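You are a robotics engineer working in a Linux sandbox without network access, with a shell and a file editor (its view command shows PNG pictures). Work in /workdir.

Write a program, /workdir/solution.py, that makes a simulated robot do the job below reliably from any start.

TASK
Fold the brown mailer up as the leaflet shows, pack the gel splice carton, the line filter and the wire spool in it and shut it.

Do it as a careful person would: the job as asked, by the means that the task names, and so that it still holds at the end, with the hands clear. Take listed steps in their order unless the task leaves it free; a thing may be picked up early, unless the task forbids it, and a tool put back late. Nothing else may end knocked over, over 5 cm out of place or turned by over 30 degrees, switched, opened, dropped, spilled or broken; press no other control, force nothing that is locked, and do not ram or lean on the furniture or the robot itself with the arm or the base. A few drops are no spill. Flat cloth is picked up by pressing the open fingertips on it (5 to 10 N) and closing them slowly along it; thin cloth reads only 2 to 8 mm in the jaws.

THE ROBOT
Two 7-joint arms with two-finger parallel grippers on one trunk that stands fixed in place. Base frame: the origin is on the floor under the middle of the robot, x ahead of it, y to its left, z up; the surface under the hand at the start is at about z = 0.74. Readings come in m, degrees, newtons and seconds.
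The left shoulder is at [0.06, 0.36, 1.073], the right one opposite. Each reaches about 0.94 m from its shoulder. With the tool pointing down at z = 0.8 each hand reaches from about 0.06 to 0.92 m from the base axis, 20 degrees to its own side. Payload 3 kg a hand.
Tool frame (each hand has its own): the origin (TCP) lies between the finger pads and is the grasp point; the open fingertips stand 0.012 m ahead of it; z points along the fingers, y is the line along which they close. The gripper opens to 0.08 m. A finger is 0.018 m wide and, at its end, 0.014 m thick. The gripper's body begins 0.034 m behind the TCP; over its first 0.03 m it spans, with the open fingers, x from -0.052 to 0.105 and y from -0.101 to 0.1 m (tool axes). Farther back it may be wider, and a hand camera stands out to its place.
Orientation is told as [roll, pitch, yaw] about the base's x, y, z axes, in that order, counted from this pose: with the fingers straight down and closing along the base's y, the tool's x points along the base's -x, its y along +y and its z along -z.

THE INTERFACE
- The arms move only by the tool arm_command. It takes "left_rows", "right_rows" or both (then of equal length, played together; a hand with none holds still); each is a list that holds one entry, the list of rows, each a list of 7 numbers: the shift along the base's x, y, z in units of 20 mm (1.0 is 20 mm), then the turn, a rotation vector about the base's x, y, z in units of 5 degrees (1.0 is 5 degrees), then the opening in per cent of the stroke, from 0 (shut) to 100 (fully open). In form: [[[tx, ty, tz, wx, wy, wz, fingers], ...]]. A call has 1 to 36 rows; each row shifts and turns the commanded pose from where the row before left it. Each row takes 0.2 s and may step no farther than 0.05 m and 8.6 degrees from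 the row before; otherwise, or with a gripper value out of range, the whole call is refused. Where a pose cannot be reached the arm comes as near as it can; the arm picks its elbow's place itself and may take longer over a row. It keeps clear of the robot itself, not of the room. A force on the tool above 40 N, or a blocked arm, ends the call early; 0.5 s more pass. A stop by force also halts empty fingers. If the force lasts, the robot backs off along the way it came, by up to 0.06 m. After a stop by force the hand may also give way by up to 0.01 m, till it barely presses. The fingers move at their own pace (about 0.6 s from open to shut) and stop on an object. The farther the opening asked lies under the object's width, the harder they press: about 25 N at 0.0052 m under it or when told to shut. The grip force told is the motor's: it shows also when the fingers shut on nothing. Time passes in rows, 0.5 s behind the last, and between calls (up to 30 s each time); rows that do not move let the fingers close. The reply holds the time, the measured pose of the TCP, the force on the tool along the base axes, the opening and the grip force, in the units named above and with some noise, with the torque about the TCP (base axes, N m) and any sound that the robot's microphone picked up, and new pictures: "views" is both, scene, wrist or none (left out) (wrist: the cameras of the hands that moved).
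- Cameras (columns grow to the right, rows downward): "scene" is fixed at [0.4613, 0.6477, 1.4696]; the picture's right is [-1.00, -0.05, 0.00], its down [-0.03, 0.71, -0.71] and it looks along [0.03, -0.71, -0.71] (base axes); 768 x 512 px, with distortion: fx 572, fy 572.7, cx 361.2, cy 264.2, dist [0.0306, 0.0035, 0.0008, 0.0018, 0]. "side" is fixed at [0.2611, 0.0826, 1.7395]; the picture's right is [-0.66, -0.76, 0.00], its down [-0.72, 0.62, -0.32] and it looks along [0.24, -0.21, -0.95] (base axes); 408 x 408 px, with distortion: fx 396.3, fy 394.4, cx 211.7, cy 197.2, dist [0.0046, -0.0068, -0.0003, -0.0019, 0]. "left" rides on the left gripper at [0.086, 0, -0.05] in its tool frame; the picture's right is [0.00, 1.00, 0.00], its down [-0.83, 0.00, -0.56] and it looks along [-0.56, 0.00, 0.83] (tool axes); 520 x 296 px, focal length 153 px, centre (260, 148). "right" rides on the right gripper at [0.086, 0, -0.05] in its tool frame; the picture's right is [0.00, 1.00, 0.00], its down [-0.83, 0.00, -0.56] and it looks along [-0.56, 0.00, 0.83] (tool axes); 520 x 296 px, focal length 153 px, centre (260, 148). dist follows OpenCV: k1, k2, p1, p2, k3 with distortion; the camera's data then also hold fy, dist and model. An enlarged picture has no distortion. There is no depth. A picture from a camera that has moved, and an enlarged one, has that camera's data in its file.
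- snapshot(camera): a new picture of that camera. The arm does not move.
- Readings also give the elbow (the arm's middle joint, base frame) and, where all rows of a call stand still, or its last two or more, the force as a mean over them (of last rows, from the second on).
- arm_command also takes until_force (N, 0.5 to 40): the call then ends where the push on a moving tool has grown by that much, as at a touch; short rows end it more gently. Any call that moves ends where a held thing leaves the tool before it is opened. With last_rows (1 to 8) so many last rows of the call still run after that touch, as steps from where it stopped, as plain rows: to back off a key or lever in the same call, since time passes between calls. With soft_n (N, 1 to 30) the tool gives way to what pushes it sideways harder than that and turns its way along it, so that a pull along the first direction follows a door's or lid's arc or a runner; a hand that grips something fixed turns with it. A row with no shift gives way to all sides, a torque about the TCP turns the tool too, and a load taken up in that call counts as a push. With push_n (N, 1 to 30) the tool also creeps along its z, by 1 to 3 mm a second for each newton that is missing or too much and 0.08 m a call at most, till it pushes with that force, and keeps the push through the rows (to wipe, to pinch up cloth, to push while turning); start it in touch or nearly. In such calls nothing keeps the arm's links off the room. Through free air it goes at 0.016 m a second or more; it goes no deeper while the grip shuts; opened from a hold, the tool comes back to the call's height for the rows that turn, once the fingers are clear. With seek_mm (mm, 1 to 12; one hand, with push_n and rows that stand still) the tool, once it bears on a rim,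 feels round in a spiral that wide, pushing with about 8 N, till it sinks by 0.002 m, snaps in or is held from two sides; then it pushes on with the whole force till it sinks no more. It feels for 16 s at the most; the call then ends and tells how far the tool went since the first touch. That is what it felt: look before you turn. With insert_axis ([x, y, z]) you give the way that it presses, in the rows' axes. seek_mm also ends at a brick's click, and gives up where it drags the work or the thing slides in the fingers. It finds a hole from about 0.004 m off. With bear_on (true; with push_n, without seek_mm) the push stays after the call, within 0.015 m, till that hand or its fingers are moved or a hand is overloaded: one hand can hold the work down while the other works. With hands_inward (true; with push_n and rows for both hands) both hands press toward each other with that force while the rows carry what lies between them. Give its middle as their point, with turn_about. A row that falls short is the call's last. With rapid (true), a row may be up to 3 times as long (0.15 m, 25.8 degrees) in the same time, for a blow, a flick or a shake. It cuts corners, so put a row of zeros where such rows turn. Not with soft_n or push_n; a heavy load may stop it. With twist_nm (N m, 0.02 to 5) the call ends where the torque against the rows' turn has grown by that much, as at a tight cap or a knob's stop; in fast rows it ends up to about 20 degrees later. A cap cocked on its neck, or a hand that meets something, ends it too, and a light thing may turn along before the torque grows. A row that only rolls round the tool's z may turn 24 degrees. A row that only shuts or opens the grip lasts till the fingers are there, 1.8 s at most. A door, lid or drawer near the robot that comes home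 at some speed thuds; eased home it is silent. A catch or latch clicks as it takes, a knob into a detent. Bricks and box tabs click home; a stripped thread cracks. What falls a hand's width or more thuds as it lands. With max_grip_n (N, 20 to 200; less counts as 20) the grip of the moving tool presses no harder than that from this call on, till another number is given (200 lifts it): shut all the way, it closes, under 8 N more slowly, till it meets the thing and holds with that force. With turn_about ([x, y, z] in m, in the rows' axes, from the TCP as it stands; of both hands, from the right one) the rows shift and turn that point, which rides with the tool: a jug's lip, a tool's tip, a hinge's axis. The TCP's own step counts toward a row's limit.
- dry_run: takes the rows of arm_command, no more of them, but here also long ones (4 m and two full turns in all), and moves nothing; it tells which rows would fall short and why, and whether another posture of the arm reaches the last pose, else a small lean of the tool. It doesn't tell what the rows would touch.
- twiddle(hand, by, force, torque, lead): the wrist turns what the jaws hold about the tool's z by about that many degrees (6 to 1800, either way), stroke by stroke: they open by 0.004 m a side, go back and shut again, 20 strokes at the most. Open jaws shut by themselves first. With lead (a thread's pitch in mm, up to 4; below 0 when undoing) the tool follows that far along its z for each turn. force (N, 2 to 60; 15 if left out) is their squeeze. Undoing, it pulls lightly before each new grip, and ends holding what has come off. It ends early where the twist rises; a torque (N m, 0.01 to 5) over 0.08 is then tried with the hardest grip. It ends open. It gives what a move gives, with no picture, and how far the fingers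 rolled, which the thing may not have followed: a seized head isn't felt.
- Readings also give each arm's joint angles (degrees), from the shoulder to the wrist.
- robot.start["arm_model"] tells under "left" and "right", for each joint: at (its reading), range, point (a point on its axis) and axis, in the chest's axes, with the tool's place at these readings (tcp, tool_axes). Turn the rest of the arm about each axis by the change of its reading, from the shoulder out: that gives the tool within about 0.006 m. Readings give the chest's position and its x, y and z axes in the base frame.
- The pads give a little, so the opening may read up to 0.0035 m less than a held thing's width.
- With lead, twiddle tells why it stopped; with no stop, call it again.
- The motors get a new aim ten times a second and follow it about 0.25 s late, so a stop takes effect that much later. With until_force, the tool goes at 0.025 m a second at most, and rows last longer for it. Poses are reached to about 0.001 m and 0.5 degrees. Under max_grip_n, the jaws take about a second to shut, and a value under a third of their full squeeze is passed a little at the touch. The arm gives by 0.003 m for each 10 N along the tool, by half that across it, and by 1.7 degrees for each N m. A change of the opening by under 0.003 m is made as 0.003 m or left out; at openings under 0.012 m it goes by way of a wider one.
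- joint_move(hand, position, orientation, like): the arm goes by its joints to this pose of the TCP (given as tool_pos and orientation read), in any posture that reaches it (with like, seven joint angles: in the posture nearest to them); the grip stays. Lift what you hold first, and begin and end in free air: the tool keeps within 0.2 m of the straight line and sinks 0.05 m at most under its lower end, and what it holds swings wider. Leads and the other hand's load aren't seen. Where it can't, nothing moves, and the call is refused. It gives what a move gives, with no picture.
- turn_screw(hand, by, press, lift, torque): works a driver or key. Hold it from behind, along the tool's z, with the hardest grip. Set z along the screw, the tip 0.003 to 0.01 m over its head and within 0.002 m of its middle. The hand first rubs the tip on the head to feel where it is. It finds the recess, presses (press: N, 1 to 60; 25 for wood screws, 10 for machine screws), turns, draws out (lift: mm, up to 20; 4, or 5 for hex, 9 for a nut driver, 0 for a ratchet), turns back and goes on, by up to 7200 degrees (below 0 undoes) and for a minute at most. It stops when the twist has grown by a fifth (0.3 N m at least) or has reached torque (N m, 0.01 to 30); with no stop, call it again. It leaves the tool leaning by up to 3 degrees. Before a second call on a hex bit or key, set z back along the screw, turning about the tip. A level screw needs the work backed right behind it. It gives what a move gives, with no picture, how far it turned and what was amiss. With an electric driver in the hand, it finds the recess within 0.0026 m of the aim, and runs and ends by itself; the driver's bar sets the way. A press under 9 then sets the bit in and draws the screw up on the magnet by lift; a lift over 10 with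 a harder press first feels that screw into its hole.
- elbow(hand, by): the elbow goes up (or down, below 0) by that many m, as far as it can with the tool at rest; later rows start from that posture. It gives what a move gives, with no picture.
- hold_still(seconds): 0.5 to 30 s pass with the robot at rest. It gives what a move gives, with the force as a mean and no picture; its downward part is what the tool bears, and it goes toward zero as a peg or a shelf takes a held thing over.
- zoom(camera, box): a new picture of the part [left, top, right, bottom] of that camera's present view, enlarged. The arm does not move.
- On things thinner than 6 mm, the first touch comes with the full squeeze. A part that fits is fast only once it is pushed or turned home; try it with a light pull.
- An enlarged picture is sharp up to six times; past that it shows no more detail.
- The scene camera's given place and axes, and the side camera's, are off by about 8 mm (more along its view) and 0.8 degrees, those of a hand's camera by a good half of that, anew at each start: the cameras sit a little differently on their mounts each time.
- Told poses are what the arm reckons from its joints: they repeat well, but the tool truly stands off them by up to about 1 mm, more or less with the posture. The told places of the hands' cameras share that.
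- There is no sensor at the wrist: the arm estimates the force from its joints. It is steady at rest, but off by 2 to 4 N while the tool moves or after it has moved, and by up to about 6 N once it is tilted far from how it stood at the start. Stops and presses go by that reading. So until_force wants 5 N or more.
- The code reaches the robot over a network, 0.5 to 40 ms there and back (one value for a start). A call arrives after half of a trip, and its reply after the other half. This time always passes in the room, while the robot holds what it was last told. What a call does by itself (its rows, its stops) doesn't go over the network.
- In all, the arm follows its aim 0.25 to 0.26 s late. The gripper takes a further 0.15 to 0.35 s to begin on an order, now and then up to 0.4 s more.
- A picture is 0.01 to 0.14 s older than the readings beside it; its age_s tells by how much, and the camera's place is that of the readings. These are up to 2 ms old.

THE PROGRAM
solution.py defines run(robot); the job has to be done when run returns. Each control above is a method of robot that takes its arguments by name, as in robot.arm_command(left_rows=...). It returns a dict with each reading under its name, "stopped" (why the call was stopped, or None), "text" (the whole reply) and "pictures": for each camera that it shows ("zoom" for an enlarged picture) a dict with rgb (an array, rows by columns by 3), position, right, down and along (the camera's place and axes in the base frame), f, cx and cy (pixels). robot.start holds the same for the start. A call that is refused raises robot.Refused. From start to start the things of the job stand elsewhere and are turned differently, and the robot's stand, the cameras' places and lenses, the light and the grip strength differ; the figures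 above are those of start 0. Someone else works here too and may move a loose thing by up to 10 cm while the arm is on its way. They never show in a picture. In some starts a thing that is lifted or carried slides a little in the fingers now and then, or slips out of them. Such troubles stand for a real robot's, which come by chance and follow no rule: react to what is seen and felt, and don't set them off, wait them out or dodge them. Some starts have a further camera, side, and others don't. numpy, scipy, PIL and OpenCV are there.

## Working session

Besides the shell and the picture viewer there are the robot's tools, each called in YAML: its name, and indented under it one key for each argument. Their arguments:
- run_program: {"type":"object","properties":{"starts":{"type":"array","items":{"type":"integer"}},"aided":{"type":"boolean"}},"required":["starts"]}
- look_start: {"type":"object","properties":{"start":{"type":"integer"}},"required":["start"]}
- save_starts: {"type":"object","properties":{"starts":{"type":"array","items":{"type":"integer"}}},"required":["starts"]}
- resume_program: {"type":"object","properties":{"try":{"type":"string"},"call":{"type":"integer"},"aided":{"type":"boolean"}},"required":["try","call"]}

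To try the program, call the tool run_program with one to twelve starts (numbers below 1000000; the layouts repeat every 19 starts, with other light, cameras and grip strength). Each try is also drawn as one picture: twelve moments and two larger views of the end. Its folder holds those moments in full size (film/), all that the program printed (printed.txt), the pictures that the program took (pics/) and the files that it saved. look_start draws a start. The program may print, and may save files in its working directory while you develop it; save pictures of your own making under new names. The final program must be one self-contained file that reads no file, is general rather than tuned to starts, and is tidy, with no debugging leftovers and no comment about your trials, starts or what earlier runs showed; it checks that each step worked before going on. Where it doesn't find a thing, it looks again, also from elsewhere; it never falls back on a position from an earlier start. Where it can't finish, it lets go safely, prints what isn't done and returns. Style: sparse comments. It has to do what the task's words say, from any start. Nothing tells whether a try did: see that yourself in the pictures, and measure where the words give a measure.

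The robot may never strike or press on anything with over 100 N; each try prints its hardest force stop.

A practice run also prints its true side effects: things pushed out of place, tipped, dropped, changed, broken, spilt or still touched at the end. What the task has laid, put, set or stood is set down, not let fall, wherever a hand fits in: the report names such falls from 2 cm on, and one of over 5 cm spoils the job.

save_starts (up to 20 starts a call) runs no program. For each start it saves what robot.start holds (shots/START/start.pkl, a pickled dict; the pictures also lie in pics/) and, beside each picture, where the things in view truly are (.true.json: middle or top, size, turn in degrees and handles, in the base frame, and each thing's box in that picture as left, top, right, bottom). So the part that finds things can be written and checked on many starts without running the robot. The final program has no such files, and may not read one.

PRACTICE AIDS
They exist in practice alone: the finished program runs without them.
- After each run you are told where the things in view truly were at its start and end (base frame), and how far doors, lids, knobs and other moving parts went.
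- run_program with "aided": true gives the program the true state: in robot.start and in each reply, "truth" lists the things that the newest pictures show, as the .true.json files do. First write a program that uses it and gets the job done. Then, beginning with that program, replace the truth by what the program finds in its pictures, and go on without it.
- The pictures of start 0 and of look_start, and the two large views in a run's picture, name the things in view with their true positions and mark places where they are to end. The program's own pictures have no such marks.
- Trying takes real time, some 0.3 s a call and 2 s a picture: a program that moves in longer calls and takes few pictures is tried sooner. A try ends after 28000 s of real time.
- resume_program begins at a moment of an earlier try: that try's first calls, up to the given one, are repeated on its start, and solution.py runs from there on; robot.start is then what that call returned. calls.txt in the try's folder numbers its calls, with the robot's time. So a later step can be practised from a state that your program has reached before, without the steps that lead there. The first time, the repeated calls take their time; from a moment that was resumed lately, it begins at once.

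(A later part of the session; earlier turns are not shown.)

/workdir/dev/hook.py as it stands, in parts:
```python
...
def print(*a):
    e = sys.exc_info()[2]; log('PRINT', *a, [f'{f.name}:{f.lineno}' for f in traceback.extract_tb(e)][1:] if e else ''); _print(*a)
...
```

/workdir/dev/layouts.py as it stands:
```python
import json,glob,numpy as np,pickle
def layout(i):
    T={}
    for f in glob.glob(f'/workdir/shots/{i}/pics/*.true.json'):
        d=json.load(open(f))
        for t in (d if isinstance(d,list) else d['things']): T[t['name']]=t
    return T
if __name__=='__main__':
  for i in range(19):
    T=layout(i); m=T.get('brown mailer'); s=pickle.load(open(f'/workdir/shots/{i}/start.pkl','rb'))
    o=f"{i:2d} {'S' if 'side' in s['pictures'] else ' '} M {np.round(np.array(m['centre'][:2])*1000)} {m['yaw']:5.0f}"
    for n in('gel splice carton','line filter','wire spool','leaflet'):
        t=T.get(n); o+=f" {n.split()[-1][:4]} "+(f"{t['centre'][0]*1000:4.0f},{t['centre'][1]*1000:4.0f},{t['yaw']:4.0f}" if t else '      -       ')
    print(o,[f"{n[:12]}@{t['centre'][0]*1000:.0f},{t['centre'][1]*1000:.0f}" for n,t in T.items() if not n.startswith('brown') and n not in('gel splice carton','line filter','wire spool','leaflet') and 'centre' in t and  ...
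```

```bash
cd /workdir; cat src/e_fold.py src/f_job.py
```

```text
def front_wall(angle):
    """Directions up along the front wall and toward its inner face."""
    return blend(-Y, Z, angle), blend(Z, Y, angle)


FRONT_HINGE = np.array([0, -51.5, 1.5])
BACK_HINGE = np.array([0, 51.5, 1.5])
SIDE_HINGE = np.array([88.3, 0, 1.5])
LID_HINGE = np.array([0, 53.0, 68.4])


class Folder(Placer):
    """The single moves of the job."""
    keeper = None  # the hand that keeps the lid upright till a side is locked

    def withdraw(self, hand, by):
        """Draws the hand back along its fingers and takes it to its own side."""
        out, rest = backed(self.arms.aim[hand], by), self.rest(hand)
        self.arms.go(hand, out, step=25)
        self.arms.travel({hand: [Pose((out.p + rest.p) / 2 * [1, 1, 0] + rest.p * Z, out.R), rest]})
        self.retire(hand)

    def pinch(self, hand, grasp, what):
        arms = self.arms
        arms.travel({hand: [shifted(backed(grasp, 50), 60 * Z), backed(grasp, 50)]})
        arms.go(hand, grasp, step=15)
        arms.grip(hand, 0)
        if not 1.5 < arms.width(hand) < 5:
            raise Trouble('the %s is not in the fingers' % what)

    def let_go(self, hand, gap):
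        self.arms.grip(hand, gap)
        self.withdraw(hand, 50)

    def raise_front_wall(self):
        """One hand pins the base; the other scoops the overhanging wall up and bends it well over."""
        hand = 'right' if self.box.origin[1] > 0 else 'left'
        arms, box, holder = self.arms, self.box.side(hand), OTHER[hand]
        hold = box.tips((-68, 22, 11), blend(Z, Y, 26), Y, 24)

        def finger(y, z, lean):
            up, camera = blend(Z, -Y, lean), blend(-Y, -Z, lean)
            return box.tips(np.array([30, y, z]) + 9 * camera, up, camera, 0)

        def behind(angle):
            along, inward = front_wall(angle)
            return finger(*(FRONT_HINGE + 57 * along - 1.5 * inward)[1:], min(30, 22 + angle / 6))

        self.retire(holder)
        self.retire(hand, ELBOW_BACK)
        arms.travel({holder: [shifted(hold, 150 * Z - 100 * box.axes[:, 0]), shifted(hold, 60 * Z)]})
        arms.travel({hand: [finger(-130, 100, 10)]})
        arms.move({holder: [hold], hand: [finger(-132, 20, 15)]}, step=15)
        arms.press(holder, 26)
        arms.go(hand, finger(-126, -20, 18), finger(-114, -20, 18), step=8, swing=4)
        arms.go(hand, finger(-109, -20, 18), finger(-108, -8, 20), behind(20), step=4)
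        arms.go(hand, *[behind(a) for a in steps(20, 130, 8)], *[behind(a) for a in steps(130, 148, 2)])
        arms.wait(10)
        arms.go(hand, *[behind(a) for a in steps(148, 70, 8)])
        arms.go(holder, backed(arms.aim[holder], 40), step=15)
        self.withdraw(hand, 40)
        self.withdraw(holder, 60)

    def on_front_wall(self, box, hand, angle, lean=30, gap=None):
        along, _ = front_wall(angle)
        return box.side(hand).pose(FRONT_HINGE + 50 * X + 58 * along, blend(along, X, lean), X, gap)

    def take_front_wall(self, hand, lean=30):
        self.pinch(hand, self.on_front_wall(self.box, hand, self.folds['front'], lean, 36), 'front wall')

    def slide_to_work(self, hand, lean=30):
        frame = self.table.frame
        work = Frame(frame.point((self.goal.real, self.depth, 0)), frame.axes)
        self.arms.go(hand, self.on_front_wall(work, hand, self.folds['front'], lean), step=6, swing=2)
        self.box = work

    def tilted(self, hand, angle, pivot=88.3):
        """The mailer's frame with that hand's side lifted."""
        s = SIDE[hand]
        return self.box.turned(np.array([-s * pivot, 0, 0]), -s * angle * Y)

    def fold_back_ear(self, hand):
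        """The holder tilts the blank so that a finger gets under the ear."""
        arms, box, holder = self.arms, self.box.side(hand), OTHER[hand]
        pivot = 88 if self.done(holder + ' back ear') else 127

        def hold(tilt):
            return self.on_front_wall(self.tilted(hand, tilt, pivot), holder, 88)

        def finger(x, z, lean, tilt=0):
            up, camera = blend(Z, X, lean), blend(X, -Z, lean)
            return box.tips(box.local(self.tilted(hand, tilt, pivot).side(hand).point((x, 86, z))) + 9 * camera, up, camera, 0)

        def behind(angle, reach, lean, tilt=0):
            return finger(85 + reach * cos(angle) + 1.5 * sin(angle), 1.5 + reach * sin(angle) - 1.5 * cos(angle), lean, tilt)

        arms.travel({hand: [finger(150, 130, 20)]})
        arms.go(holder, hold(0), *[hold(t) for t in steps(0, 11, 3)], step=6, swing=3)
        arms.go(hand, finger(146, 20, 20, 11), finger(146, -16, 20, 11), finger(133, -16, 20, 11), step=12)
        lift = [finger(128, -8, 20, 9), finger(125, 0, 20, 7), behind(12, 39, 20, 5), behind(24, 37, 20, 2), behind(36, 36, 20)]
        arms.move({hand: lift, holder: [hold(t) for t in (9, 7, 5, 2, 0)]}, step=5)
        arms.go(hand, *[behind(a, 36, max(0, 20 - (a - 36) / 4)) for a in steps(36, 154, 8)])
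        arms.wait(5)
        arms.go(hand, *[behind(a, 36, 0) for a in steps(154, 70, 12)])
        arms.go(hand, backed(arms.aim[hand], 60))

    def fold_front_ear(self, hand):
        arms, wall = self.arms, 83
        along, inward = front_wall(wall)

        def behind(angle, r=42):
            ear, face = blend(X, inward, angle), blend(-inward, X, angle)
            clear = 1.5 + 9 * abs(face @ X) + 14 * abs(face @ inward)
            return self.box.side(hand).tips(FRONT_HINGE + 85 * X + r * along + 32 * ear + clear * face, along, X, 0)

        arms.go(OTHER[hand], self.on_front_wall(self.box, OTHER[hand], wall), step=4)
        arms.travel({hand: [behind(-20, 110)]})
        arms.go(hand, behind(-20), step=20)
        arms.go(hand, *[behind(a) for a in steps(-20, 162, 10)])
        arms.wait(5)
        arms.go(hand, *[behind(a) for a in steps(162, 70, 14)], behind(70, 110))

    def on_lid_corner(self, box, hand, wall, lid, gap=None):
        along = blend(Y, Z, wall + lid)
        corner = BACK_HINGE + 66.9 * blend(Y, Z, wall) + 89 * along + 72 * X
        return box.side(hand).pose(corner, blend(along, X, 55), X, gap)

    def raise_back_wall(self):
        """The right hand tilts the blank by its front wall; the left takes the lid's corner and stands it up."""
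        arms = self.arms

        def front(tilt):
            return self.on_front_wall(self.tilted('left', tilt), 'right', 86, lean=-12)

        def lid(tilt, wall, gap=None):
            return self.on_lid_corner(self.tilted('left', tilt), 'left', wall, -max(4 * wall / 89, wall - 76), gap)

        grasp = lid(35, 0, 80)
        arms.travel({'left': [shifted(backed(grasp, 50), 60 * Z)]})
        arms.go('right', *[front(t) for t in steps(0, 35, 4)], step=8, swing=4)
        arms.go('left', backed(grasp, 50), step=25)
        arms.go('left', grasp, step=15)
        way = [(35 * (1 - t), 46 * t) for t in steps(0, 1, 0.1)] + [(0, w) for w in steps(46, 99, 4)]
        arms.grip('left', 0)
        if arms.holds('left'):
            arms.move({'right': [front(t) for t, _ in way], 'left': [lid(*state) for state in way]}, step=12, swing=5)
        if not arms.holds('left'):
            self.let_go('left', 80)
            arms.go('right', front(0), step=4, swing=3)
            raise Trouble('the lid is not in the fingers')
        self.keeper = 'left'
        arms.lean_on('left', 24)
        self.let_go('right', 36)

    def take_lid_corner(self, hand):
        self.pinch(hand, self.on_lid_corner(self.box, hand, self.folds['back'], self.folds.get('lid', 0), 50), 'lid')

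    def roll_side(self, hand):
        """Rolls the side over the ears while the other hand holds the lid's corner."""
        arms, box, holder = self.arms, self.box.side(hand), OTHER[hand]
        held, clicks = arms.aim[holder], arms.clicks

        def hold(tilt):
            lifted = self.tilted(hand, tilt)
            return Pose(lifted.point(self.box.local(held.p)), lifted.axes @ self.box.axes.T @ held.R)

        def tips(x, z, roll, gap=0):
            return box.tips((x, -5, z), blend(Z, X, roll), -Y, gap)

        def astride(outer, inner, roll, reach, gap=None):
            """One finger bears on the inner wall, reach from its hinge; the angles are from the table."""
            hinge = SIDE_HINGE + 66.9 * blend(X, Z, outer) + 6.9 * blend(X, Z, (outer + inner) / 2)
            across, face = blend(X, -Z, roll), blend(X, Z, inner - 90)
            pad = hinge + reach * blend(X, Z, inner) + 1.5 * face + 14 * across * (across @ face > 0)
            if gap is None:
                outside = blend(X, Z, outer - 90)
                top = SIDE_HINGE + 68.4 * blend(X, Z, outer) + 1.5 * outside
                gap = max((outside @ (top - pad)) / (outside @ across), (top - pad) @ across)
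            return tips(*(pad + gap / 2 * across)[::2], roll, gap)

        arms.travel({hand: [tips(262, 110, 20)]})
        if self.folds.get(hand + ' outer', 0) > 9:
            arms.go(hand, tips(258, 10, 20), step=20)
            arms.go(hand, tips(232, 10, 20), tips(228, 24, 22), tips(222, 40, 24), step=6)
        else:
            arms.go(holder, hold(3), hold(6), step=5, swing=2)
            arms.go(hand, tips(258, 14, 20), step=20)
            arms.go(hand, tips(238, 14, 20), step=8)
            arms.move({hand: [tips(232, 26, 22), tips(226, 38, 24)], holder: [hold(3), hold(0)]}, step=5)
            arms.lean_on(holder, 18)
        arms.go(hand, tips(210, 60, 26), astride(25, 75, 30, 54, 0), step=12)
        for state in ((45, 100, 40, 54, 40), (53, 120, 45, 54, 70), (60, 140, 52, 54), (70, 160, 50, 52), (80, 178, 44, 50),
                      (86, 195, 35, 48), (88, 212, 26, 46), (90, 228, 14, 43), (90, 236, -2, 41), (90, 242, -18, 40),
                      (90, 256, -18, 35), (90, 270, -18, 31), (90, 270, -9, 31)):
            arms.insist(hand, astride(*state), STILL, STILL, step=10, swing=4, until_force=18)
        self.seat(hand, tips(84.5, 38, 0), clicks)
        self.keeper = None
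        self.let_go(holder, 50)
        arms.grip(hand, 32)
        arms.go(hand, tips(84.5, 100, 0, 32), step=20)
        self.withdraw(hand, 20)

    def seat(self, hand, clamp, clicks):
        """A light squeeze on the rolled side brings its tab over the slot; the gripper's body presses it home."""
        arms = self.arms
        for _ in range(3):
            if self.keeper and arms.clicks == clicks:
                # The base creeps forward under the leaning lid, which lifts the back ear into the way.
                arms.insist(hand, clamp._replace(gap=0), *[STILL] * 4, step=10)
                clamp = shifted(clamp, 6 * self.box.axes[:, 1])
                arms.insist(hand, clamp._replace(gap=0), step=2)
            arms.insist(hand, clamp._replace(gap=7.5), *[STILL] * 5, step=10)
            for gap in (7.5, 5):
                for force, rows, opening in ((18, 8, gap), (28, 6, gap), (12, 3, gap), (12, 5, 14)):
                    arms.lean_on(hand, force, rows, opening)
                if arms.clicks > clicks:
                    return arms.lean_on(hand, 28)
            arms.insist(hand, clamp._replace(gap=14), step=5)
        raise Trouble('the %s tab does not click' % hand)

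    def put_in(self, part, hold, x, floor):
        """Carries the held part low to the mailer's side, lifts it over the wall and lowers it as far as the hand fits."""
        arms, box, hand = self.arms, self.box, hold.hand
        aside, level = SIDE[hand] * 280, max(-20, box.local(arms.aim[hand].p)[1])
        y = min(-6, -hold.p @ hold.R[:, 0])

        def tips(x, y, z):
            return box.tips((x, y, z), Z, -Y)

        arms.go(hand, shifted(arms.aim[hand], 12 * Z), shifted(arms.aim[hand], 28 * Z), step=12)
        for way in ([tips(aside, level, 36), tips(aside, -20, 36)], [tips(aside * 0.8, -20, 90), tips(x, -20, 90)]):
            if arms.holds(hand):
                arms.travel({hand: way})
        if arms.holds(hand):
            arms.go(hand, tips(x, y, 90), step=10)
            if not arms.go(hand, tips(x, y, 52), step=5, until_force=10):
                arms.go(hand, tips(x, -20, 90), step=10)
                arms.travel({hand: [tips(aside * 0.8, -20, 90), tips(aside, -20, 36)]})
                raise Trouble('the %s does not go in' % part.name)
            arms.go(hand, tips(x, y, max(25.5, floor + 8.5)), step=4, until_force=8)
            arms.grip(hand, part.width + 7)
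            arms.go(hand, tips(x, y, 60), tips(x, -20, 95), step=20)
        self.retire(hand)

    def on_tuck(self, hand, lid=0, tuck=0, gap=None):
        along = blend(Z, -Y, lid + tuck)
        at = LID_HINGE + 99.6 * blend(Z, -Y, lid) + 42 * along + 62 * X
        return self.box.side(hand).pose(at, blend(along, X, 80 if self.done(hand + ' wing') else 65), -X, gap)

    def fold_wings_and_tuck(self, hand):
        """The other hand holds the lid by the tuck flap, and bends that along with the second wing."""
        arms, holder, tuck = self.arms, OTHER[hand], self.folds.get('tuck', 0)

        def pad(x, ahead, gap=44):
            return self.box.side(hand).tips(LID_HINGE + [x, gap / 2 - ahead, 55], blend(Z, X, 72), X, gap)

        self.pinch(holder, self.on_tuck(holder, -1, tuck, 50), 'tuck flap')
        arms.bear_down(holder, 8)
        arms.travel({hand: [shifted(pad(170, -30), 60 * Z), pad(170, -30)]})
        arms.go(hand, pad(122, -28), step=20)
        arms.go(hand, *[pad(80 + 44 * cos(a), 44 * sin(a) - 12) for a in steps(0, 90, 10)], step=10)
        arms.go(hand, pad(64, 30, 38), pad(52, 26, 30), step=8)
        arms.go(hand, pad(50, 18, 21), STILL, pad(50, 11.5, 14), STILL, STILL)
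        arms.wait(5)
        if self.done(holder + ' wing'):
            arms.go(holder, *[self.on_tuck(holder, 0, t) for t in steps(tuck, 88, 6)])
            arms.wait(3)
            arms.go(holder, *[self.on_tuck(holder, 0, t) for t in steps(88, 55, 6)])
        arms.go(hand, pad(52, 26, 34), STILL, pad(80, 32), pad(130, 32), step=12)
        self.withdraw(hand, 20)
        self.let_go(holder, 50)

    def steady(self, hand):
        at = self.box.side(hand).tips((90.5, -12, 76), blend(Z, X, 42), X, 50)
        self.arms.travel({hand: [shifted(at, 50 * Z + 30 * SIDE[hand] * self.box.axes[:, 0])]})
        self.arms.go(hand, at, step=15)
        self.arms.go(hand, shifted(at, -14 * Z), step=1.5, until_force=6)
        self.arms.bear_down(hand, 18)

    def shut_lid(self, hand):
        arms, box, hinge = self.arms, self.box.side(hand), LID_HINGE - 1.5 * Y

        def astride(lid, tuck, gap=58):
            """The front fingertip bears on the tuck flap, the rear one on the lid."""
            along = blend(Z, -Y, lid)
            front = hinge + 99.6 * along + 38 * blend(Z, -Y, lid + tuck) + 1.5 * blend(Y, Z, lid + tuck)
            root = hinge + 1.5 * blend(Y, Z, lid) - front
            rear = front + root - along * (root @ along + np.sqrt(gap ** 2 - root @ root + (root @ along) ** 2))
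            return box.tips((front + rear) / 2, np.cross(X, rear - front), X, gap)

        def on_lid(lid, lean, gap=78):
            touch = hinge + 46 * blend(Z, -Y, lid) + 1.5 * blend(Y, Z, lid)
            return box.tips(touch - gap / 2 * blend(Y, -Z, lean), blend(Z, Y, lean), X, gap)

        self.steady(OTHER[hand])
        stands = self.folds.get('lid', 0)
        states = ((0, 46), (10, 55), (20, 65), (30, 75), (38, 85), (43, 98), (46, 110), (53, 111), (60, 111), (64, 109))
        tucking = [astride(max(lid, stands), tuck) for lid, tuck in states if stands < 64]
        pressing = [on_lid(*state) for state in ((67, 6, 70), (73, 10), (80, 12), (87, 12))]
        first = backed((tucking + pressing)[0], 40)
        arms.travel({hand: [shifted(first, 40 * Z), first]})
        if tucking:
            arms.go(hand, *tucking, step=5, swing=3)
        for pose in pressing:
            arms.insist(hand, pose, step=6, swing=4)
        arms.go(hand, shifted(arms.aim[hand], -12 * Z), step=1.5, until_force=8)
        arms.bear_down(hand, 12)
        arms.wait(10)
        arms.go(hand, backed(arms.aim[hand], 80), step=10)
        self.withdraw(hand, 10)
        self.withdraw(OTHER[hand], 40)


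class Job(Folder):
    """The steps of the job, each checked before the next."""

    def front(self):
        self.place_blank()
        self.raise_front_wall()
        self.expect('left', {'front': 84})

    def ears(self, hand):
        holder = OTHER[hand]
        self.take_front_wall(holder)
        self.slide_to_work(holder)
        self.locate(hand)
        if self.folds.get(hand + ' back ear', 0) < 80:
            self.fold_back_ear(hand)
        if self.folds.get(hand + ' front ear', 0) < 80:
            self.fold_front_ear(hand)
        self.withdraw(hand, 20)
        self.let_go(holder, 36)
        self.expect(hand, {hand + ' back ear': 91, hand + ' front ear': 91})

    def back(self):
        if not self.keeper:
            self.use('right')
            self.take_front_wall('right', lean=-12)
            self.slide_to_work('right', lean=-12)
            self.locate('left')
            self.raise_back_wall()
            self.folds.update({'back': 89, 'lid': -12, 'right outer': 15, 'right wing': 8})
        self.locate('right')

    def side(self, hand):
        if not self.done(hand + ' inner'):
            if not self.keeper:
                self.use(OTHER[hand])
                self.take_lid_corner(OTHER[hand])
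                self.locate(hand)
                self.arms.bear_down(OTHER[hand], 6)
            self.roll_side(hand)
            self.folds.update({hand + ' ' + name: 90 for name in ('front ear', 'back ear', 'outer', 'top', 'inner')}, lid=-3)
        self.locate(hand)

    def pack(self, part, x, floor):
        hold = self.take(part)
        if not hold.square:
            self.set_aside(part, hold, flat(self.table.frame.local(self.box.point(corners((-170, 0, 170), (-60, 60), [0])))))
            hold = self.take(part)
        self.put_in(part, hold, x, floor)
        if not self.sees_inside(part, hold.hand):
            self.seek(part)
            raise Trouble('the %s is not in the mailer' % part.name)
        del self.places[part]

    def wing(self, hand):
        self.use(OTHER[hand])
        self.locate(OTHER[hand])
        made = {hand + ' wing': 96, **({'tuck': 47} if self.done(OTHER[hand] + ' wing') else {})}
        self.fold_wings_and_tuck(hand)
        self.expect(hand, made)

    def shut(self):
        self.use('right')
        self.shut_lid('left')
        self.expect('left', {'lid': 91, 'tuck': 90})

    def steps(self):
        return [('find the mailer and the parts', self.set_up), ('raise the front wall', self.front),
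                ('fold in the right ears', self.ears, 'right'), ('fold in the left ears', self.ears, 'left'),
                ('raise the back wall', self.back),
                ('lock the right side', self.side, 'right'), ('lock the left side', self.side, 'left'),
                ('pack the gel splice carton', self.pack, CARTON, 22, 3), ('pack the line filter', self.pack, FILTER, -26, 3),
                ('pack the wire spool', self.pack, SPOOL, 22, 20),
                ('fold in the right wing', self.wing, 'right'), ('fold in the left wing', self.wing, 'left'),
                ('shut the lid', self.shut)]

    def release(self, hand):
        """Sets down what the hand holds and takes the hand to its rest."""
        arms = self.arms
        if arms.holds(hand):
            if arms.width(hand) > 30:
                arms.go(hand, shifted(arms.aim[hand], (TABLE + 21 - arms.aim[hand].p[2]) * Z), step=4, until_force=8)
            arms.grip(hand, arms.width(hand) + 14)
        if arms.aim[hand].p[2] < TABLE + 230:
            with suppress(Trouble):
                arms.go(hand, backed(arms.aim[hand], 60), step=20)
        try:
            self.retire(hand)
        except Trouble:
            arms.set_posture(hand, self.rest(hand), ELBOW_UP)

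    def recover(self):
        free = [hand for hand in HANDS if hand != self.keeper]
        for hand in free:
            self.release(hand)
        if self.places:
            self.locate(free[-1])

    def attempt(self, name, step, *args):
        """Does the step, if need be after letting go and looking afresh; tells whether it worked."""
        for again in (False, True, True, True):
            try:
                if again:
                    self.recover()
                step(*args)
                return True
            except (Trouble, self.robot.Refused) as trouble:
                print('%s: %s' % (name, trouble))
        return False

    def clear_off(self):
        for hand in sorted(HANDS, key=lambda hand: hand == self.keeper):
            try:
                self.release(hand)
            except (Trouble, self.robot.Refused) as trouble:
                print('clear the %s hand: %s' % (hand, trouble))


def run(robot):
    job = Job(robot)
    todo = job.steps()
    while todo and job.attempt(*todo[0]):
        todo.pop(0)
    job.clear_off()
    print('Not done: ' + ', '.join(step[0] for step in todo) if todo else 'The mailer is folded, packed and shut.')
```

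```bash
cd /workdir; cat dev/hook.py; cat dev/ksim.py; cat dev/lg
```

```text
import pickle, traceback
np.set_printoptions(precision=1, suppress=True, linewidth=200, legacy='1.25')
def things(r): return {t['name'].replace('brown mailer ', ''): t for t in r.get('truth') or []}
NAMES = {'front': 'front wall', 'back': 'back wall', 'lid': 'lid', 'tuck': 'tuck flap'}
for h in HANDS: NAMES.update({h + ' front ear': h + ' front ear', h + ' back ear': h + ' back ear', h + ' wing': h + ' lid wing', h + ' outer': h + ' outer wall', h + ' top': h + ' wall top', h + ' inner': h + ' inner wall'})
def short(n): return ''.join(w[0] for w in n.split()).upper() if ' ' in n else n
class Spy:
    def __init__(s, r): s.r = r; s.start = r.start; s.Refused = r.Refused; s.n = 0; s.T = {}; s.cams = None
    def __getattr__(s, k):
        def f(**kw):
            try: out = getattr(s.r, k)(**kw); s.n += 1
            except s.Refused as e: log('   REFUSED', s.n, k, str(e)[:200]); raise
            if k == 'zoom': s.T = things(out); s.pic = out['pictures']['zoom']
            if out.get('stopped'): LOG.append(f"   ! {s.n} {out['stopped'][11:74]}")
            for l in out['text'].split('\n'):
                if 'heard' in l or 'out of reach' in l: LOG.append(f'   ! {s.n} {l[:300]}')
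            if k == 'joint_move': log('   joint_move', s.n, kw['hand'], s.job.arms.last[kw['hand'] + '_joint angles'], out[kw['hand'] + '_joint angles'])
            if k in ('arm_command', 'joint_move'): open('joints.txt', 'a').write(repr((s.n, [f.name for f in traceback.extract_stack()][-7:-1], out['left_joint angles'], out['right_joint angles'])) + '\n')
            if k == 'arm_command' and s.cams: s.trace(out, kw)
            return out
        return f
    def trace(s, out, kw):
        T = {}
        for c in s.cams.split(): T.update(things(s.r.snapshot(camera=c))); s.n += 1
        m = T.get('brown mailer'); b = s.job.box; e = ''
        if m: e = 'box %s %.1f t%.0f' % (b.local(np.array(m['centre']) * 1000).round().astype(int), wrap(m['yaw'] - b.yaw), m.get('tilt', 0))
        f = ' '.join('%s=%.0f' % (short(n), T[t]['now']) for n, t in NAMES.items() if abs(T.get(t, {}).get('now', 0)) > 2 and not ('wing' in n and T[t]['now'] < 12) and not (('ear' in n or 'outer' in n) and abs(T[t]['now'] - 91) < 4))
        h = ' '.join('%s%s w%.1f/%.0f F%s' % (h[0], b.local(np.array(out[h + '_tool_pos']) * 1000).round().astype(int), out[h + '_width'] * 1000, out[h + '_grasp_force'], (np.array(out[h + '_contact_force']) @ b.axes).round().astype(int)) for h in HANDS)
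        log('    .%d' % s.n, h, e, f)
LOG = []
def log(*a): LOG.append(' '.join(' '.join(map(str, a)).replace('[ ', '[').replace('array', '').split())); open('log.txt', 'w').write('\n'.join(LOG))
import sys
_print = print
def print(*a):
    e = sys.exc_info()[2]; log('PRINT', *a, [f'{f.name}:{f.lineno}' for f in traceback.extract_tb(e)][1:] if e else ''); _print(*a)
_find_part = find_part
def find_part(*a):
    out = _find_part(*a); find_part.q = round(out[1], 2); return out
class Dev(Job):
    def read(s, view, made):
        fit = super().read(view, made)
        T = s.robot.T; m = T.get('brown mailer'); e = ''
        if m: e = 'err %s %.1f' % (-fit.box.local(np.array(m['centre']) * 1000)[:2], wrap(fit.box.yaw - m['yaw']))
        f = ' '.join('%s=%.0f' % (short(n), a) + ('/%.0f' % T[NAMES[n]]['now'] if 'now' in T.get(NAMES[n], {}) else '') for n, a in fit.folds.items() if a and (a != 90 or n in made) and not ('ear' in n and 86 < a < 97 and n not in made))
        items = ' '.join('%s%s%.0f' % (p.name[0], fit.box.local(np.array(T[p.name]['centre']) * 1000).round().astype(int), wrap(T[p.name]['yaw'] - fit.box.yaw - 90, 180)) + (' t%.0f' % T[p.name]['tilt'] if T[p.name].get('tilt', 0) > 3 else '') for p in PARTS if p.name in T and s.done('left inner') and abs(fit.box.local(np.array(T[p.name]['centre']) * 1000)).max() < 100)
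        log('  %d seen' % s.robot.n, s.table.frame.local(fit.box.origin)[:2], '%.1f a%.2f m%d' % (wrap(fit.box.yaw - s.table.frame.yaw), fit.agree, view.misfit(fit.box, fit.folds)), e, f, items)
        pickle.dump((s.robot.pic, view.mount, view.clear, fit.box.origin, fit.box.axes, fit.folds, T), open('v%03d.pkl' % s.robot.n, 'wb'))
        return fit
    def push(s, p): log('  push', p.hand, np.round(p.finger[0]), np.round(p.poses[-1][0]), round(np.degrees(p.poses[-1][1]))); super().push(p)
    def set_aside(s, p, h, b): a = s.table.frame.local(s.places[p].origin); super().set_aside(p, h, b); log('  park', p.name, a[:2], s.table.frame.local(s.places[p].origin)[:2])
    def spot(s, p, views, near=None):
        ok = super().spot(p, views, near); t = s.robot.T.get(p.name)
        log('  %d spot' % s.robot.n, p.name, ok and s.places[p].origin[:2], find_part.q, t and ok and (s.places[p].origin - np.array(t['centre']) * 1000)[:2]); return ok
    def dump(s, name):
        s.arms.wait(0.5); log('##', s.robot.n, name, 't%.0f' % s.arms.last['time_s'])
        state = {k: v for k, v in s.__dict__.items() if k not in ('robot', 'arms') and not callable(v)}
        open('state%03d.txt' % s.robot.n, 'w').write(repr(pack_state((state, s.arms.aim, s.arms.clicks, s.robot.n))))
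def pack_state(x):
    if isinstance(x, Part): return ('P', PARTS.index(x))
    if isinstance(x, (Frame, Eye)): return ('O', type(x).__name__, pack_state(x.__dict__))
    if isinstance(x, tuple): return ('T', type(x).__name__, [pack_state(v) for v in x])
    if isinstance(x, dict): return ('D', [(pack_state(k), pack_state(v)) for k, v in x.items()])
    if isinstance(x, np.ndarray): return ('A', x.tolist())
    return ('V', x.item() if isinstance(x, np.generic) else x)
def load_state(x):
    k = x[0]
    if k == 'P': return PARTS[x[1]]
    if k == 'O': o = object.__new__(globals()[x[1]]); o.__dict__.update(load_state(x[2])); return o
    if k == 'T': v = [load_state(i) for i in x[2]]; return tuple(v) if x[1] == 'tuple' else globals()[x[1]](*v)
    if k == 'D': return {load_state(a): load_state(b) for a, b in x[1]}
    return np.array(x[1]) if k == 'A' else x[1]
def run(robot):
    j = Dev(Spy(robot)); j.robot.job = j
    def traced(f, cams):
        def g(*a, **k):
            old = j.robot.cams; j.robot.cams = cams.replace('H', str(a[0]) if a else '').replace('O', OTHER.get(a[0], '') if a and isinstance(a[0], str) else '')
            try: return f(*a, **k)
            finally: j.robot.cams = old
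        return g
    for name, cams in (TRACE or {}).items(): setattr(j, name, traced(getattr(j, name), cams))
    try:
        if STATE:
            d, j.arms.aim, j.arms.clicks, j.robot.n = load_state(STATE); j.__dict__.update(d); j.arms.unsure = set()
        if 'exp' in globals(): exp(j, j.arms)
        todo = list(enumerate(j.steps(), -1))
        for i, step in (todo[:1] if not STATE else []) + todo[FIRST + 1:LAST + 2]:
            if not j.attempt(*step): j.clear_off(); raise Trouble('failed: ' + step[0])
            if i < 0: log('table', j.table[1:], j.table.frame.origin[0].round(1), j.goal, j.depth)
            j.dump(f'{step[0]} -> {i + 1}')
        log('DONE')
    except Exception as e:
        log('TROUBLE', j.robot.n, repr(e), [f'{f.name}:{f.lineno}' for f in traceback.extract_tb(e.__traceback__)][1:])
    _print(LOG[-1])
import sys, glob, traceback, os
os.environ['OMP_NUM_THREADS']='1'; os.environ['OPENBLAS_NUM_THREADS']='1'
exec(open('/workdir/dev/kin.py').read())
for f in sorted(glob.glob('/workdir/src/[b-f]_*.py')): exec(open(f).read())
sys.path.insert(0,'/workdir/dev'); from layouts import layout
TAB={0:(-332,412,286),1:(-332,404,235),2:(-332,412,387),3:(-380,364,287),4:(-332,412,336),5:(-388,356,335),6:(-332,412,286),7:(-436,308,336),8:(-388,356,336),9:(-332,404,237),10:(-436,308,285),11:(-284,460,235),12:(-332,412,335),13:(-332,412,237),14:(-332,404,237),15:(-436,308,286),16:(-436,308,234),17:(-380,364,286),18:(-428,316,286)}
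class Kin:
    class Refused(Exception): pass
    def __init__(s, i):
        st=pickle.load(open(f'/workdir/shots/{i%19}/start.pkl','rb'))
        s.q={h:np.array(st[h+'_joint angles']) for h in HANDS}; s.aim={h:fk(h,s.q[h])[0] for h in HANDS}; s.gap={h:80 for h in HANDS}
        s.start=s.reply(); s.rec={}; s.step=''; s.rows=0; s.jm=0; s.trace=[]
    def reply(s,text='',stopped=None):
        o={'text':text,'stopped':stopped}
        for h in HANDS:
            p=s.aim[h]; o.update({h+'_tool_pos':p.p/1000,h+'_orientation':Rotation.from_matrix(p.R@DOWN).as_euler('xyz',degrees=True),h+'_width':(s.gap[h]+2.7)/1000,h+'_contact_force':[0,0,0],h+'_joint angles':list(s.q[h])})
        return o
    def hold_still(s,**k): return s.reply()
    def check(s,h):
        q=s.q[h]; m=np.minimum(q-LIM[:,0],LIM[:,1]-q); p,J,P=fk(h,q); m[3]*=2
        err=np.linalg.norm(p.p-s.aim[h].p)+np.linalg.norm(rotvec(p.R@s.aim[h].R.T))
        v=m.min()-(err if err>1 else 0); k=(s.step,h)
        if v<s.rec.get(k,(999,))[0]: s.rec[k]=(v,m.argmin()+1,q.round().astype(int),[f.name for f in traceback.extract_stack()][5:-3])
        if hasattr(s,'edge'):
            z=p.R[:,2]; x=p.R[:,0]; y=p.R[:,1]; balls=[(p.p-d*z,r) for d,r in ((0,25),(100,45),(160,50),(207,55),(260,50))]+[(P[4],60),((P[4]+p.p-207*z)/2,55),(p.p+86*x-55*z,22),(p.p+80*y-60*z,30),(p.p-80*y-60*z,30)]
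            a=np.array([s.edge+456,740.]); d=np.array([193,265.]); c=min((np.linalg.norm(b[[0,2]]-a-d*np.clip((b[[0,2]]-a)@d/(d@d),0,1))-r,n) for n,(b,r) in enumerate(balls) if abs(b[1]-s.mid)<290+r) if abs(p.p[1]-s.mid)<290 else (999,0)
            if c[0]<s.leaf.get(k,(999,))[0]: s.leaf[k]=(c[0],c[1],p.p.round(),[f.name for f in traceback.extract_stack()][5:-3])
        s.trace.append((s.step,h,q.copy(),P[3],s.aim[h]))
    def arm_command(s,**k):
        for h in HANDS:
            for r in (k.get(h+'_rows') or [[]])[0]:
                s.gap[h]=r[6]*.8; s.rows+=1
                if not any(r[:6]): continue
                s.aim[h]=Pose(s.aim[h].p+20*np.array(r[:3]),turn(5*np.array(r[3:6]))@s.aim[h].R)
                s.q[h]=ik(h,s.q[h],s.aim[h],it=3); s.check(h)
        return s.reply('click' if 'push_n' in k else '')
    def joint_move(s,hand,position,orientation,like):
        pose=Pose(1000*np.array(position),Rotation.from_euler('xyz',orientation,degrees=True).as_matrix()@DOWN); q=np.array(like,float); a=fk(hand,q)[0]
        for t in np.linspace(.1,1,10): q=ik(hand,q,Pose(a.p+t*(pose.p-a.p),turn(t*rotvec(pose.R@a.R.T))@a.R),it=2)
        for _ in range(25): q=ik(hand,q,pose,bias=lambda q:0.5*(np.array(like)-q),it=2)
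        s.q[hand]=q; s.aim[hand]=pose; s.jm+=1; s.check(hand); return s.reply()
Arms.press=lambda s,h,f: s.lean_on(h,f)
Arms.bear_down=lambda s,h,f: None
class Sim(Job):
    def view(s,h): return None
    def survey(s):
        l,r,e=TAB[s.i%19]; s.table=Table(Frame.on_table(e,0,-90),l,r); T=layout(s.i%19); m=T['brown mailer']
        s.box=Frame.on_table(*np.array(m['centre'][:2])*1000,m['yaw'])
        s.arms.travel({h:[Frame.on_table(500,0,-90).side(h).pose((180,0,440),blend(Z,Y,15),-Y,80)] for h in HANDS})
        for h in HANDS:
            s.arms.travel({OTHER[h]:[s.rest(OTHER[h])]}); [s.look(h,s.box.point(BLANK_MIDDLE),b) for b in (-20,100)]
        for p in PARTS: t=T[p.name]; g=np.random.default_rng([s.i,PARTS.index(p)]); d=g.uniform(-60,60,3)*(s.i>18); c=np.array(t['centre'][:2])*1000+d[:2]; s.places[p]=Frame.on_table(max(c[0],e+40),c[1],t['yaw']+3*d[2])
    def spot(s,*a): return True
    def read(s,view,made): return Fit(s.box,{**s.folds,**made},1)
    def sees_inside(s,p,h): s.locate(h); return True
    def push(s,p):
        super().push(p); o,a=p.poses[-1]; s.box=Frame.on_table(*s.table.frame.point(spatial(np.array(o)))[:2],s.table.frame.yaw+np.degrees(a))
def sim(i,J=Sim):
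    r=Kin(i); j=J(r); j.i=i; r.edge=TAB[i%19][2]; r.leaf={}; r.mid=-(TAB[i%19][0]+TAB[i%19][1])/2+40
    for name,f,*a in j.steps():
        r.step=name
        try: f(*a)
        except Trouble as t: print(i,name,t)
    return r
def one(i):
    r=sim(i); return i,{**r.rec,**{('LEAF',*k):(v[0]-25,*v[1:]) for k,v in r.leaf.items()}},r.rows,r.jm
if __name__=='__main__':
    from multiprocessing import Pool
    thr=float(sys.argv[1]); res=Pool(2).map(one,[int(a) for a in sys.argv[2:]] or range(19))
    for k in dict.fromkeys(k for _,rec,_,_ in res for k in rec):
        v=sorted(((rec[k],i) for i,rec,_,_ in res if k in rec),key=lambda x:x[0][0])
        if v[0][0][0]<thr: print(k, ' '.join('%d:j%d=%.0f'%(i,x[1],x[0]) for x,i in v[:6] if x[0]<thr), v[0][0][2], '/'.join(v[0][0][3][-4:]))
    print('rows',[r[2] for r in res],'joint moves',[r[3] for r in res])
#!/bin/bash
cd /workdir; if [ -z "$1" ] || [ "$1" = - ]; then d=$(ls -d runs/* | tail -1); else d=$(ls -d runs/$(printf %03d $1)_*$2 | head -1); fi; echo $d; cat $d/log.txt; echo
```

```bash
cd /workdir; nproc; time python3 dev/ksim.py 12 $(seq 0 18) 2>&1 | cut -c1-260
```

```text
2
('raise the front wall', 'right') 18:j4=10 14:j4=11 17:j4=11 8:j4=11 [ -4  -8  23 169   9  20 -67] front/place_blank/take/travel
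('raise the front wall', 'left') 18:j4=9 17:j4=10 10:j4=10 [ -3 -11  16 169   8  23   5] place_blank/push/push/travel
('LEAF', 'raise the front wall', 'right') 3:j0=-6 16:j0=-3 7:j0=-3 6:j9=3 11:j0=5 10:j0=6 [701. -12. 753.] place_blank/push/push/go
('LEAF', 'raise the front wall', 'left') 9:j0=-1 18:j0=4 15:j0=5 10:j0=5 3:j0=10 [646.  16. 753.] place_blank/push/push/go
('LEAF', 'raise the back wall', 'left') 16:j4=-15 1:j4=-15 9:j4=-15 14:j4=-15 13:j4=-15 11:j4=-15 [640. 101. 857.] sim/back/raise_back_wall/go
('LEAF', 'pack the line filter', 'right') 16:j0=-3 7:j0=-3 10:j0=6 15:j0=6 [ 648. -184.  761.] sim/pack/take/go
('LEAF', 'pack the wire spool', 'left') 5:j8=-38 10:j8=-29 6:j8=-4 8:j8=4 3:j0=10 [789. 245. 760.] sim/pack/take/go
rows [2059, 1968, 2560, 2353, 2014, 2099, 2437, 2172, 1977, 1974, 2121, 1991, 2252, 1946, 2078, 2099, 2079, 2093, 2026] joint moves [13, 11, 17, 14, 13, 12, 15, 15, 13, 12, 11, 12, 15, 12, 11, 12, 12, 11, 9]
real	0m36.405s
user	1m1.902s
sys	0m5.425s
```

```bash
cd /workdir; ls shots/5/pics; python3 - <<'E'
import sys; sys.path.insert(0,'dev')
from layouts import layout
import numpy as np
E={0:286,1:235,2:387,3:287,4:336,5:335,6:286,7:336,8:336,9:237,10:285,11:235,12:335,13:237,14:237,15:286,16:234,17:286,18:286}
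for i in range(19):
    T=layout(i)
    l=[v for k,v in T.items() if 'leaf' in k]
    s=T['wire spool']['centre']; f=T['line filter']['centre']; c=T['gel splice carton']['centre']
    print(i,E[i],[( (np.array(x['centre'])*1000).round(), x.get('size'), x.get('yaw')) for x in l], 'spool',round(s[0]*1000-E[i]),round(s[1]*1000),'filter',round(f[0]*1000-E[i]),round(f[1]*1000),'carton',round(c[0]*1000-E[i]),round(c[1]*1000))
print(list(layout(5)))
E
```

```text
000_left.json
000_left.png
000_left.true.json
000_right.json
000_right.png
000_right.true.json
000_scene.json
000_scene.png
000_scene.true.json
000_side.json
000_side.png
000_side.true.json
0 286 [] spool 357 288 filter 198 -231 carton 231 -306
1 235 [] spool 255 294 filter 338 -212 carton 209 -267
2 387 [] spool 206 190 filter 102 -259 carton 108 -335
3 287 [] spool 358 257 filter 106 -323 carton 255 -302
4 336 [(array([918.,  78., 873.]), [0.42, 0.193, 0.265], -87.0)] spool 356 205 filter 284 -296 carton 85 -313
5 335 [] spool 456 243 filter 250 -267 carton 114 -290
6 286 [] spool 396 260 filter 363 -231 carton 93 -243
7 336 [] spool 335 369 filter 295 -98 carton 145 -224
8 336 [] spool 388 237 filter 25 -244 carton 245 -149
9 237 [(array([821., -32., 873.]), [0.42, 0.193, 0.265], -87.0)] spool 364 184 filter 192 -332 carton 350 -202
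10 285 [] spool 418 313 filter 274 -144 carton 82 -145
11 235 [] spool 257 223 filter 181 -400 carton 376 -259
12 335 [] spool 271 260 filter 220 -294 carton 361 -290
13 237 [(array([804., -35., 873.]), [0.42, 0.193, 0.265], -82.0)] spool 282 321 filter 259 -265 carton 170 -345
14 237 [(array([789.,  82., 873.]), [0.42, 0.193, 0.265], -85.0)] spool 250 262 filter 128 -260 carton 357 -246
15 286 [] spool 283 371 filter 211 -186 carton 90 -209
16 234 [] spool 348 331 filter 361 -56 carton 170 -166
17 286 [] spool 336 276 filter 60 -206 carton 132 -287
18 286 [] spool 217 354 filter 308 -185 carton 83 -262
['brown mailer', 'gel splice carton', 'brown mailer inside', 'line filter', 'wire spool', 'brown mailer right front ear', 'brown mailer right inner wall', 'brown mailer right wall top', 'brown mailer right outer wall', 'brown mailer left lid wing', 'brown mailer front wall', 'brown mailer tuck flap', 'brown mailer lid', 'brown mailer left back ear', 'brown mailer right back ear', 'brown mailer back wall']
```

View /workdir/shots/5/pics/000_scene.png

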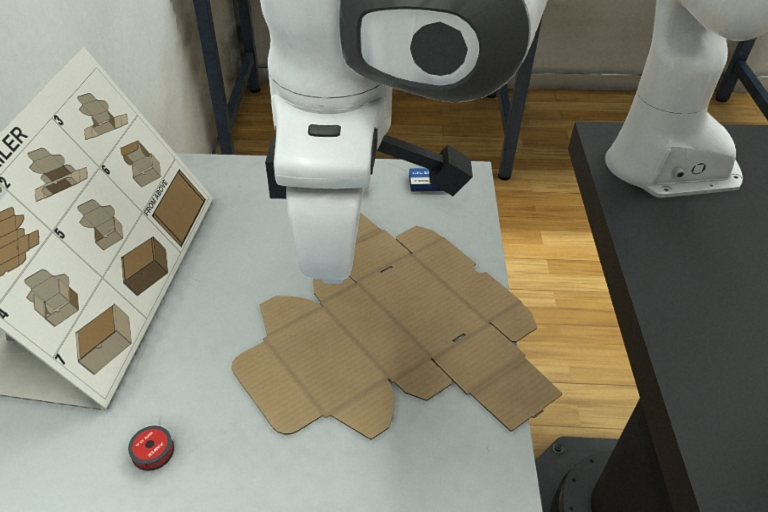

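```bash
cd /workdir; cat > dev/leaf.py <<'E'
import pickle, numpy as np, cv2, sys
sys.path.insert(0,'dev')
from layouts import layout
E={0:286,1:235,2:387,3:287,4:336,5:335,6:286,7:336,8:336,9:237,10:285,11:235,12:335,13:237,14:237,15:286,16:234,17:286,18:286}
tiles=[]
for i in range(19):
    st=pickle.load(open(f'shots/{i}/start.pkl','rb')); p=st['pictures']['scene']
    xs=np.arange(250,650,2.)+E[i]; ys=np.arange(450,-450,-2.)
    Yg,Xg=np.meshgrid(ys,xs[::-1]); P=np.dstack([Xg,Yg,0*Xg+740])/1000-p['position']
    u=P@p['right']/(P@p['along'])*p['f']+p['cx']; v=P@p['down']/(P@p['along'])*p['f']+p['cy']
    im=cv2.remap(p['rgb'],u.astype('f4'),v.astype('f4'),1)[...,::-1].copy()
    for d in (400,450,500): cv2.line(im,(0,int((648-d)/2)),(449,int((648-d)/2)),(0,0,255) if d==450 else (255,128,0),1)
    for y in (-200,0,200): cv2.line(im,(int((450-y)/2),0),(int((450-y)/2),199),(0,160,0),1)
    cv2.putText(im,str(i),(5,190),0,.7,(0,0,0),2); tiles.append(im)
tiles.append(0*im)
cv2.imwrite('out/leaf.png',np.vstack([np.hstack(tiles[r*4:r*4+4]) for r in range(5)]))
E
python3 dev/leaf.py
```

```text
(no output)
```

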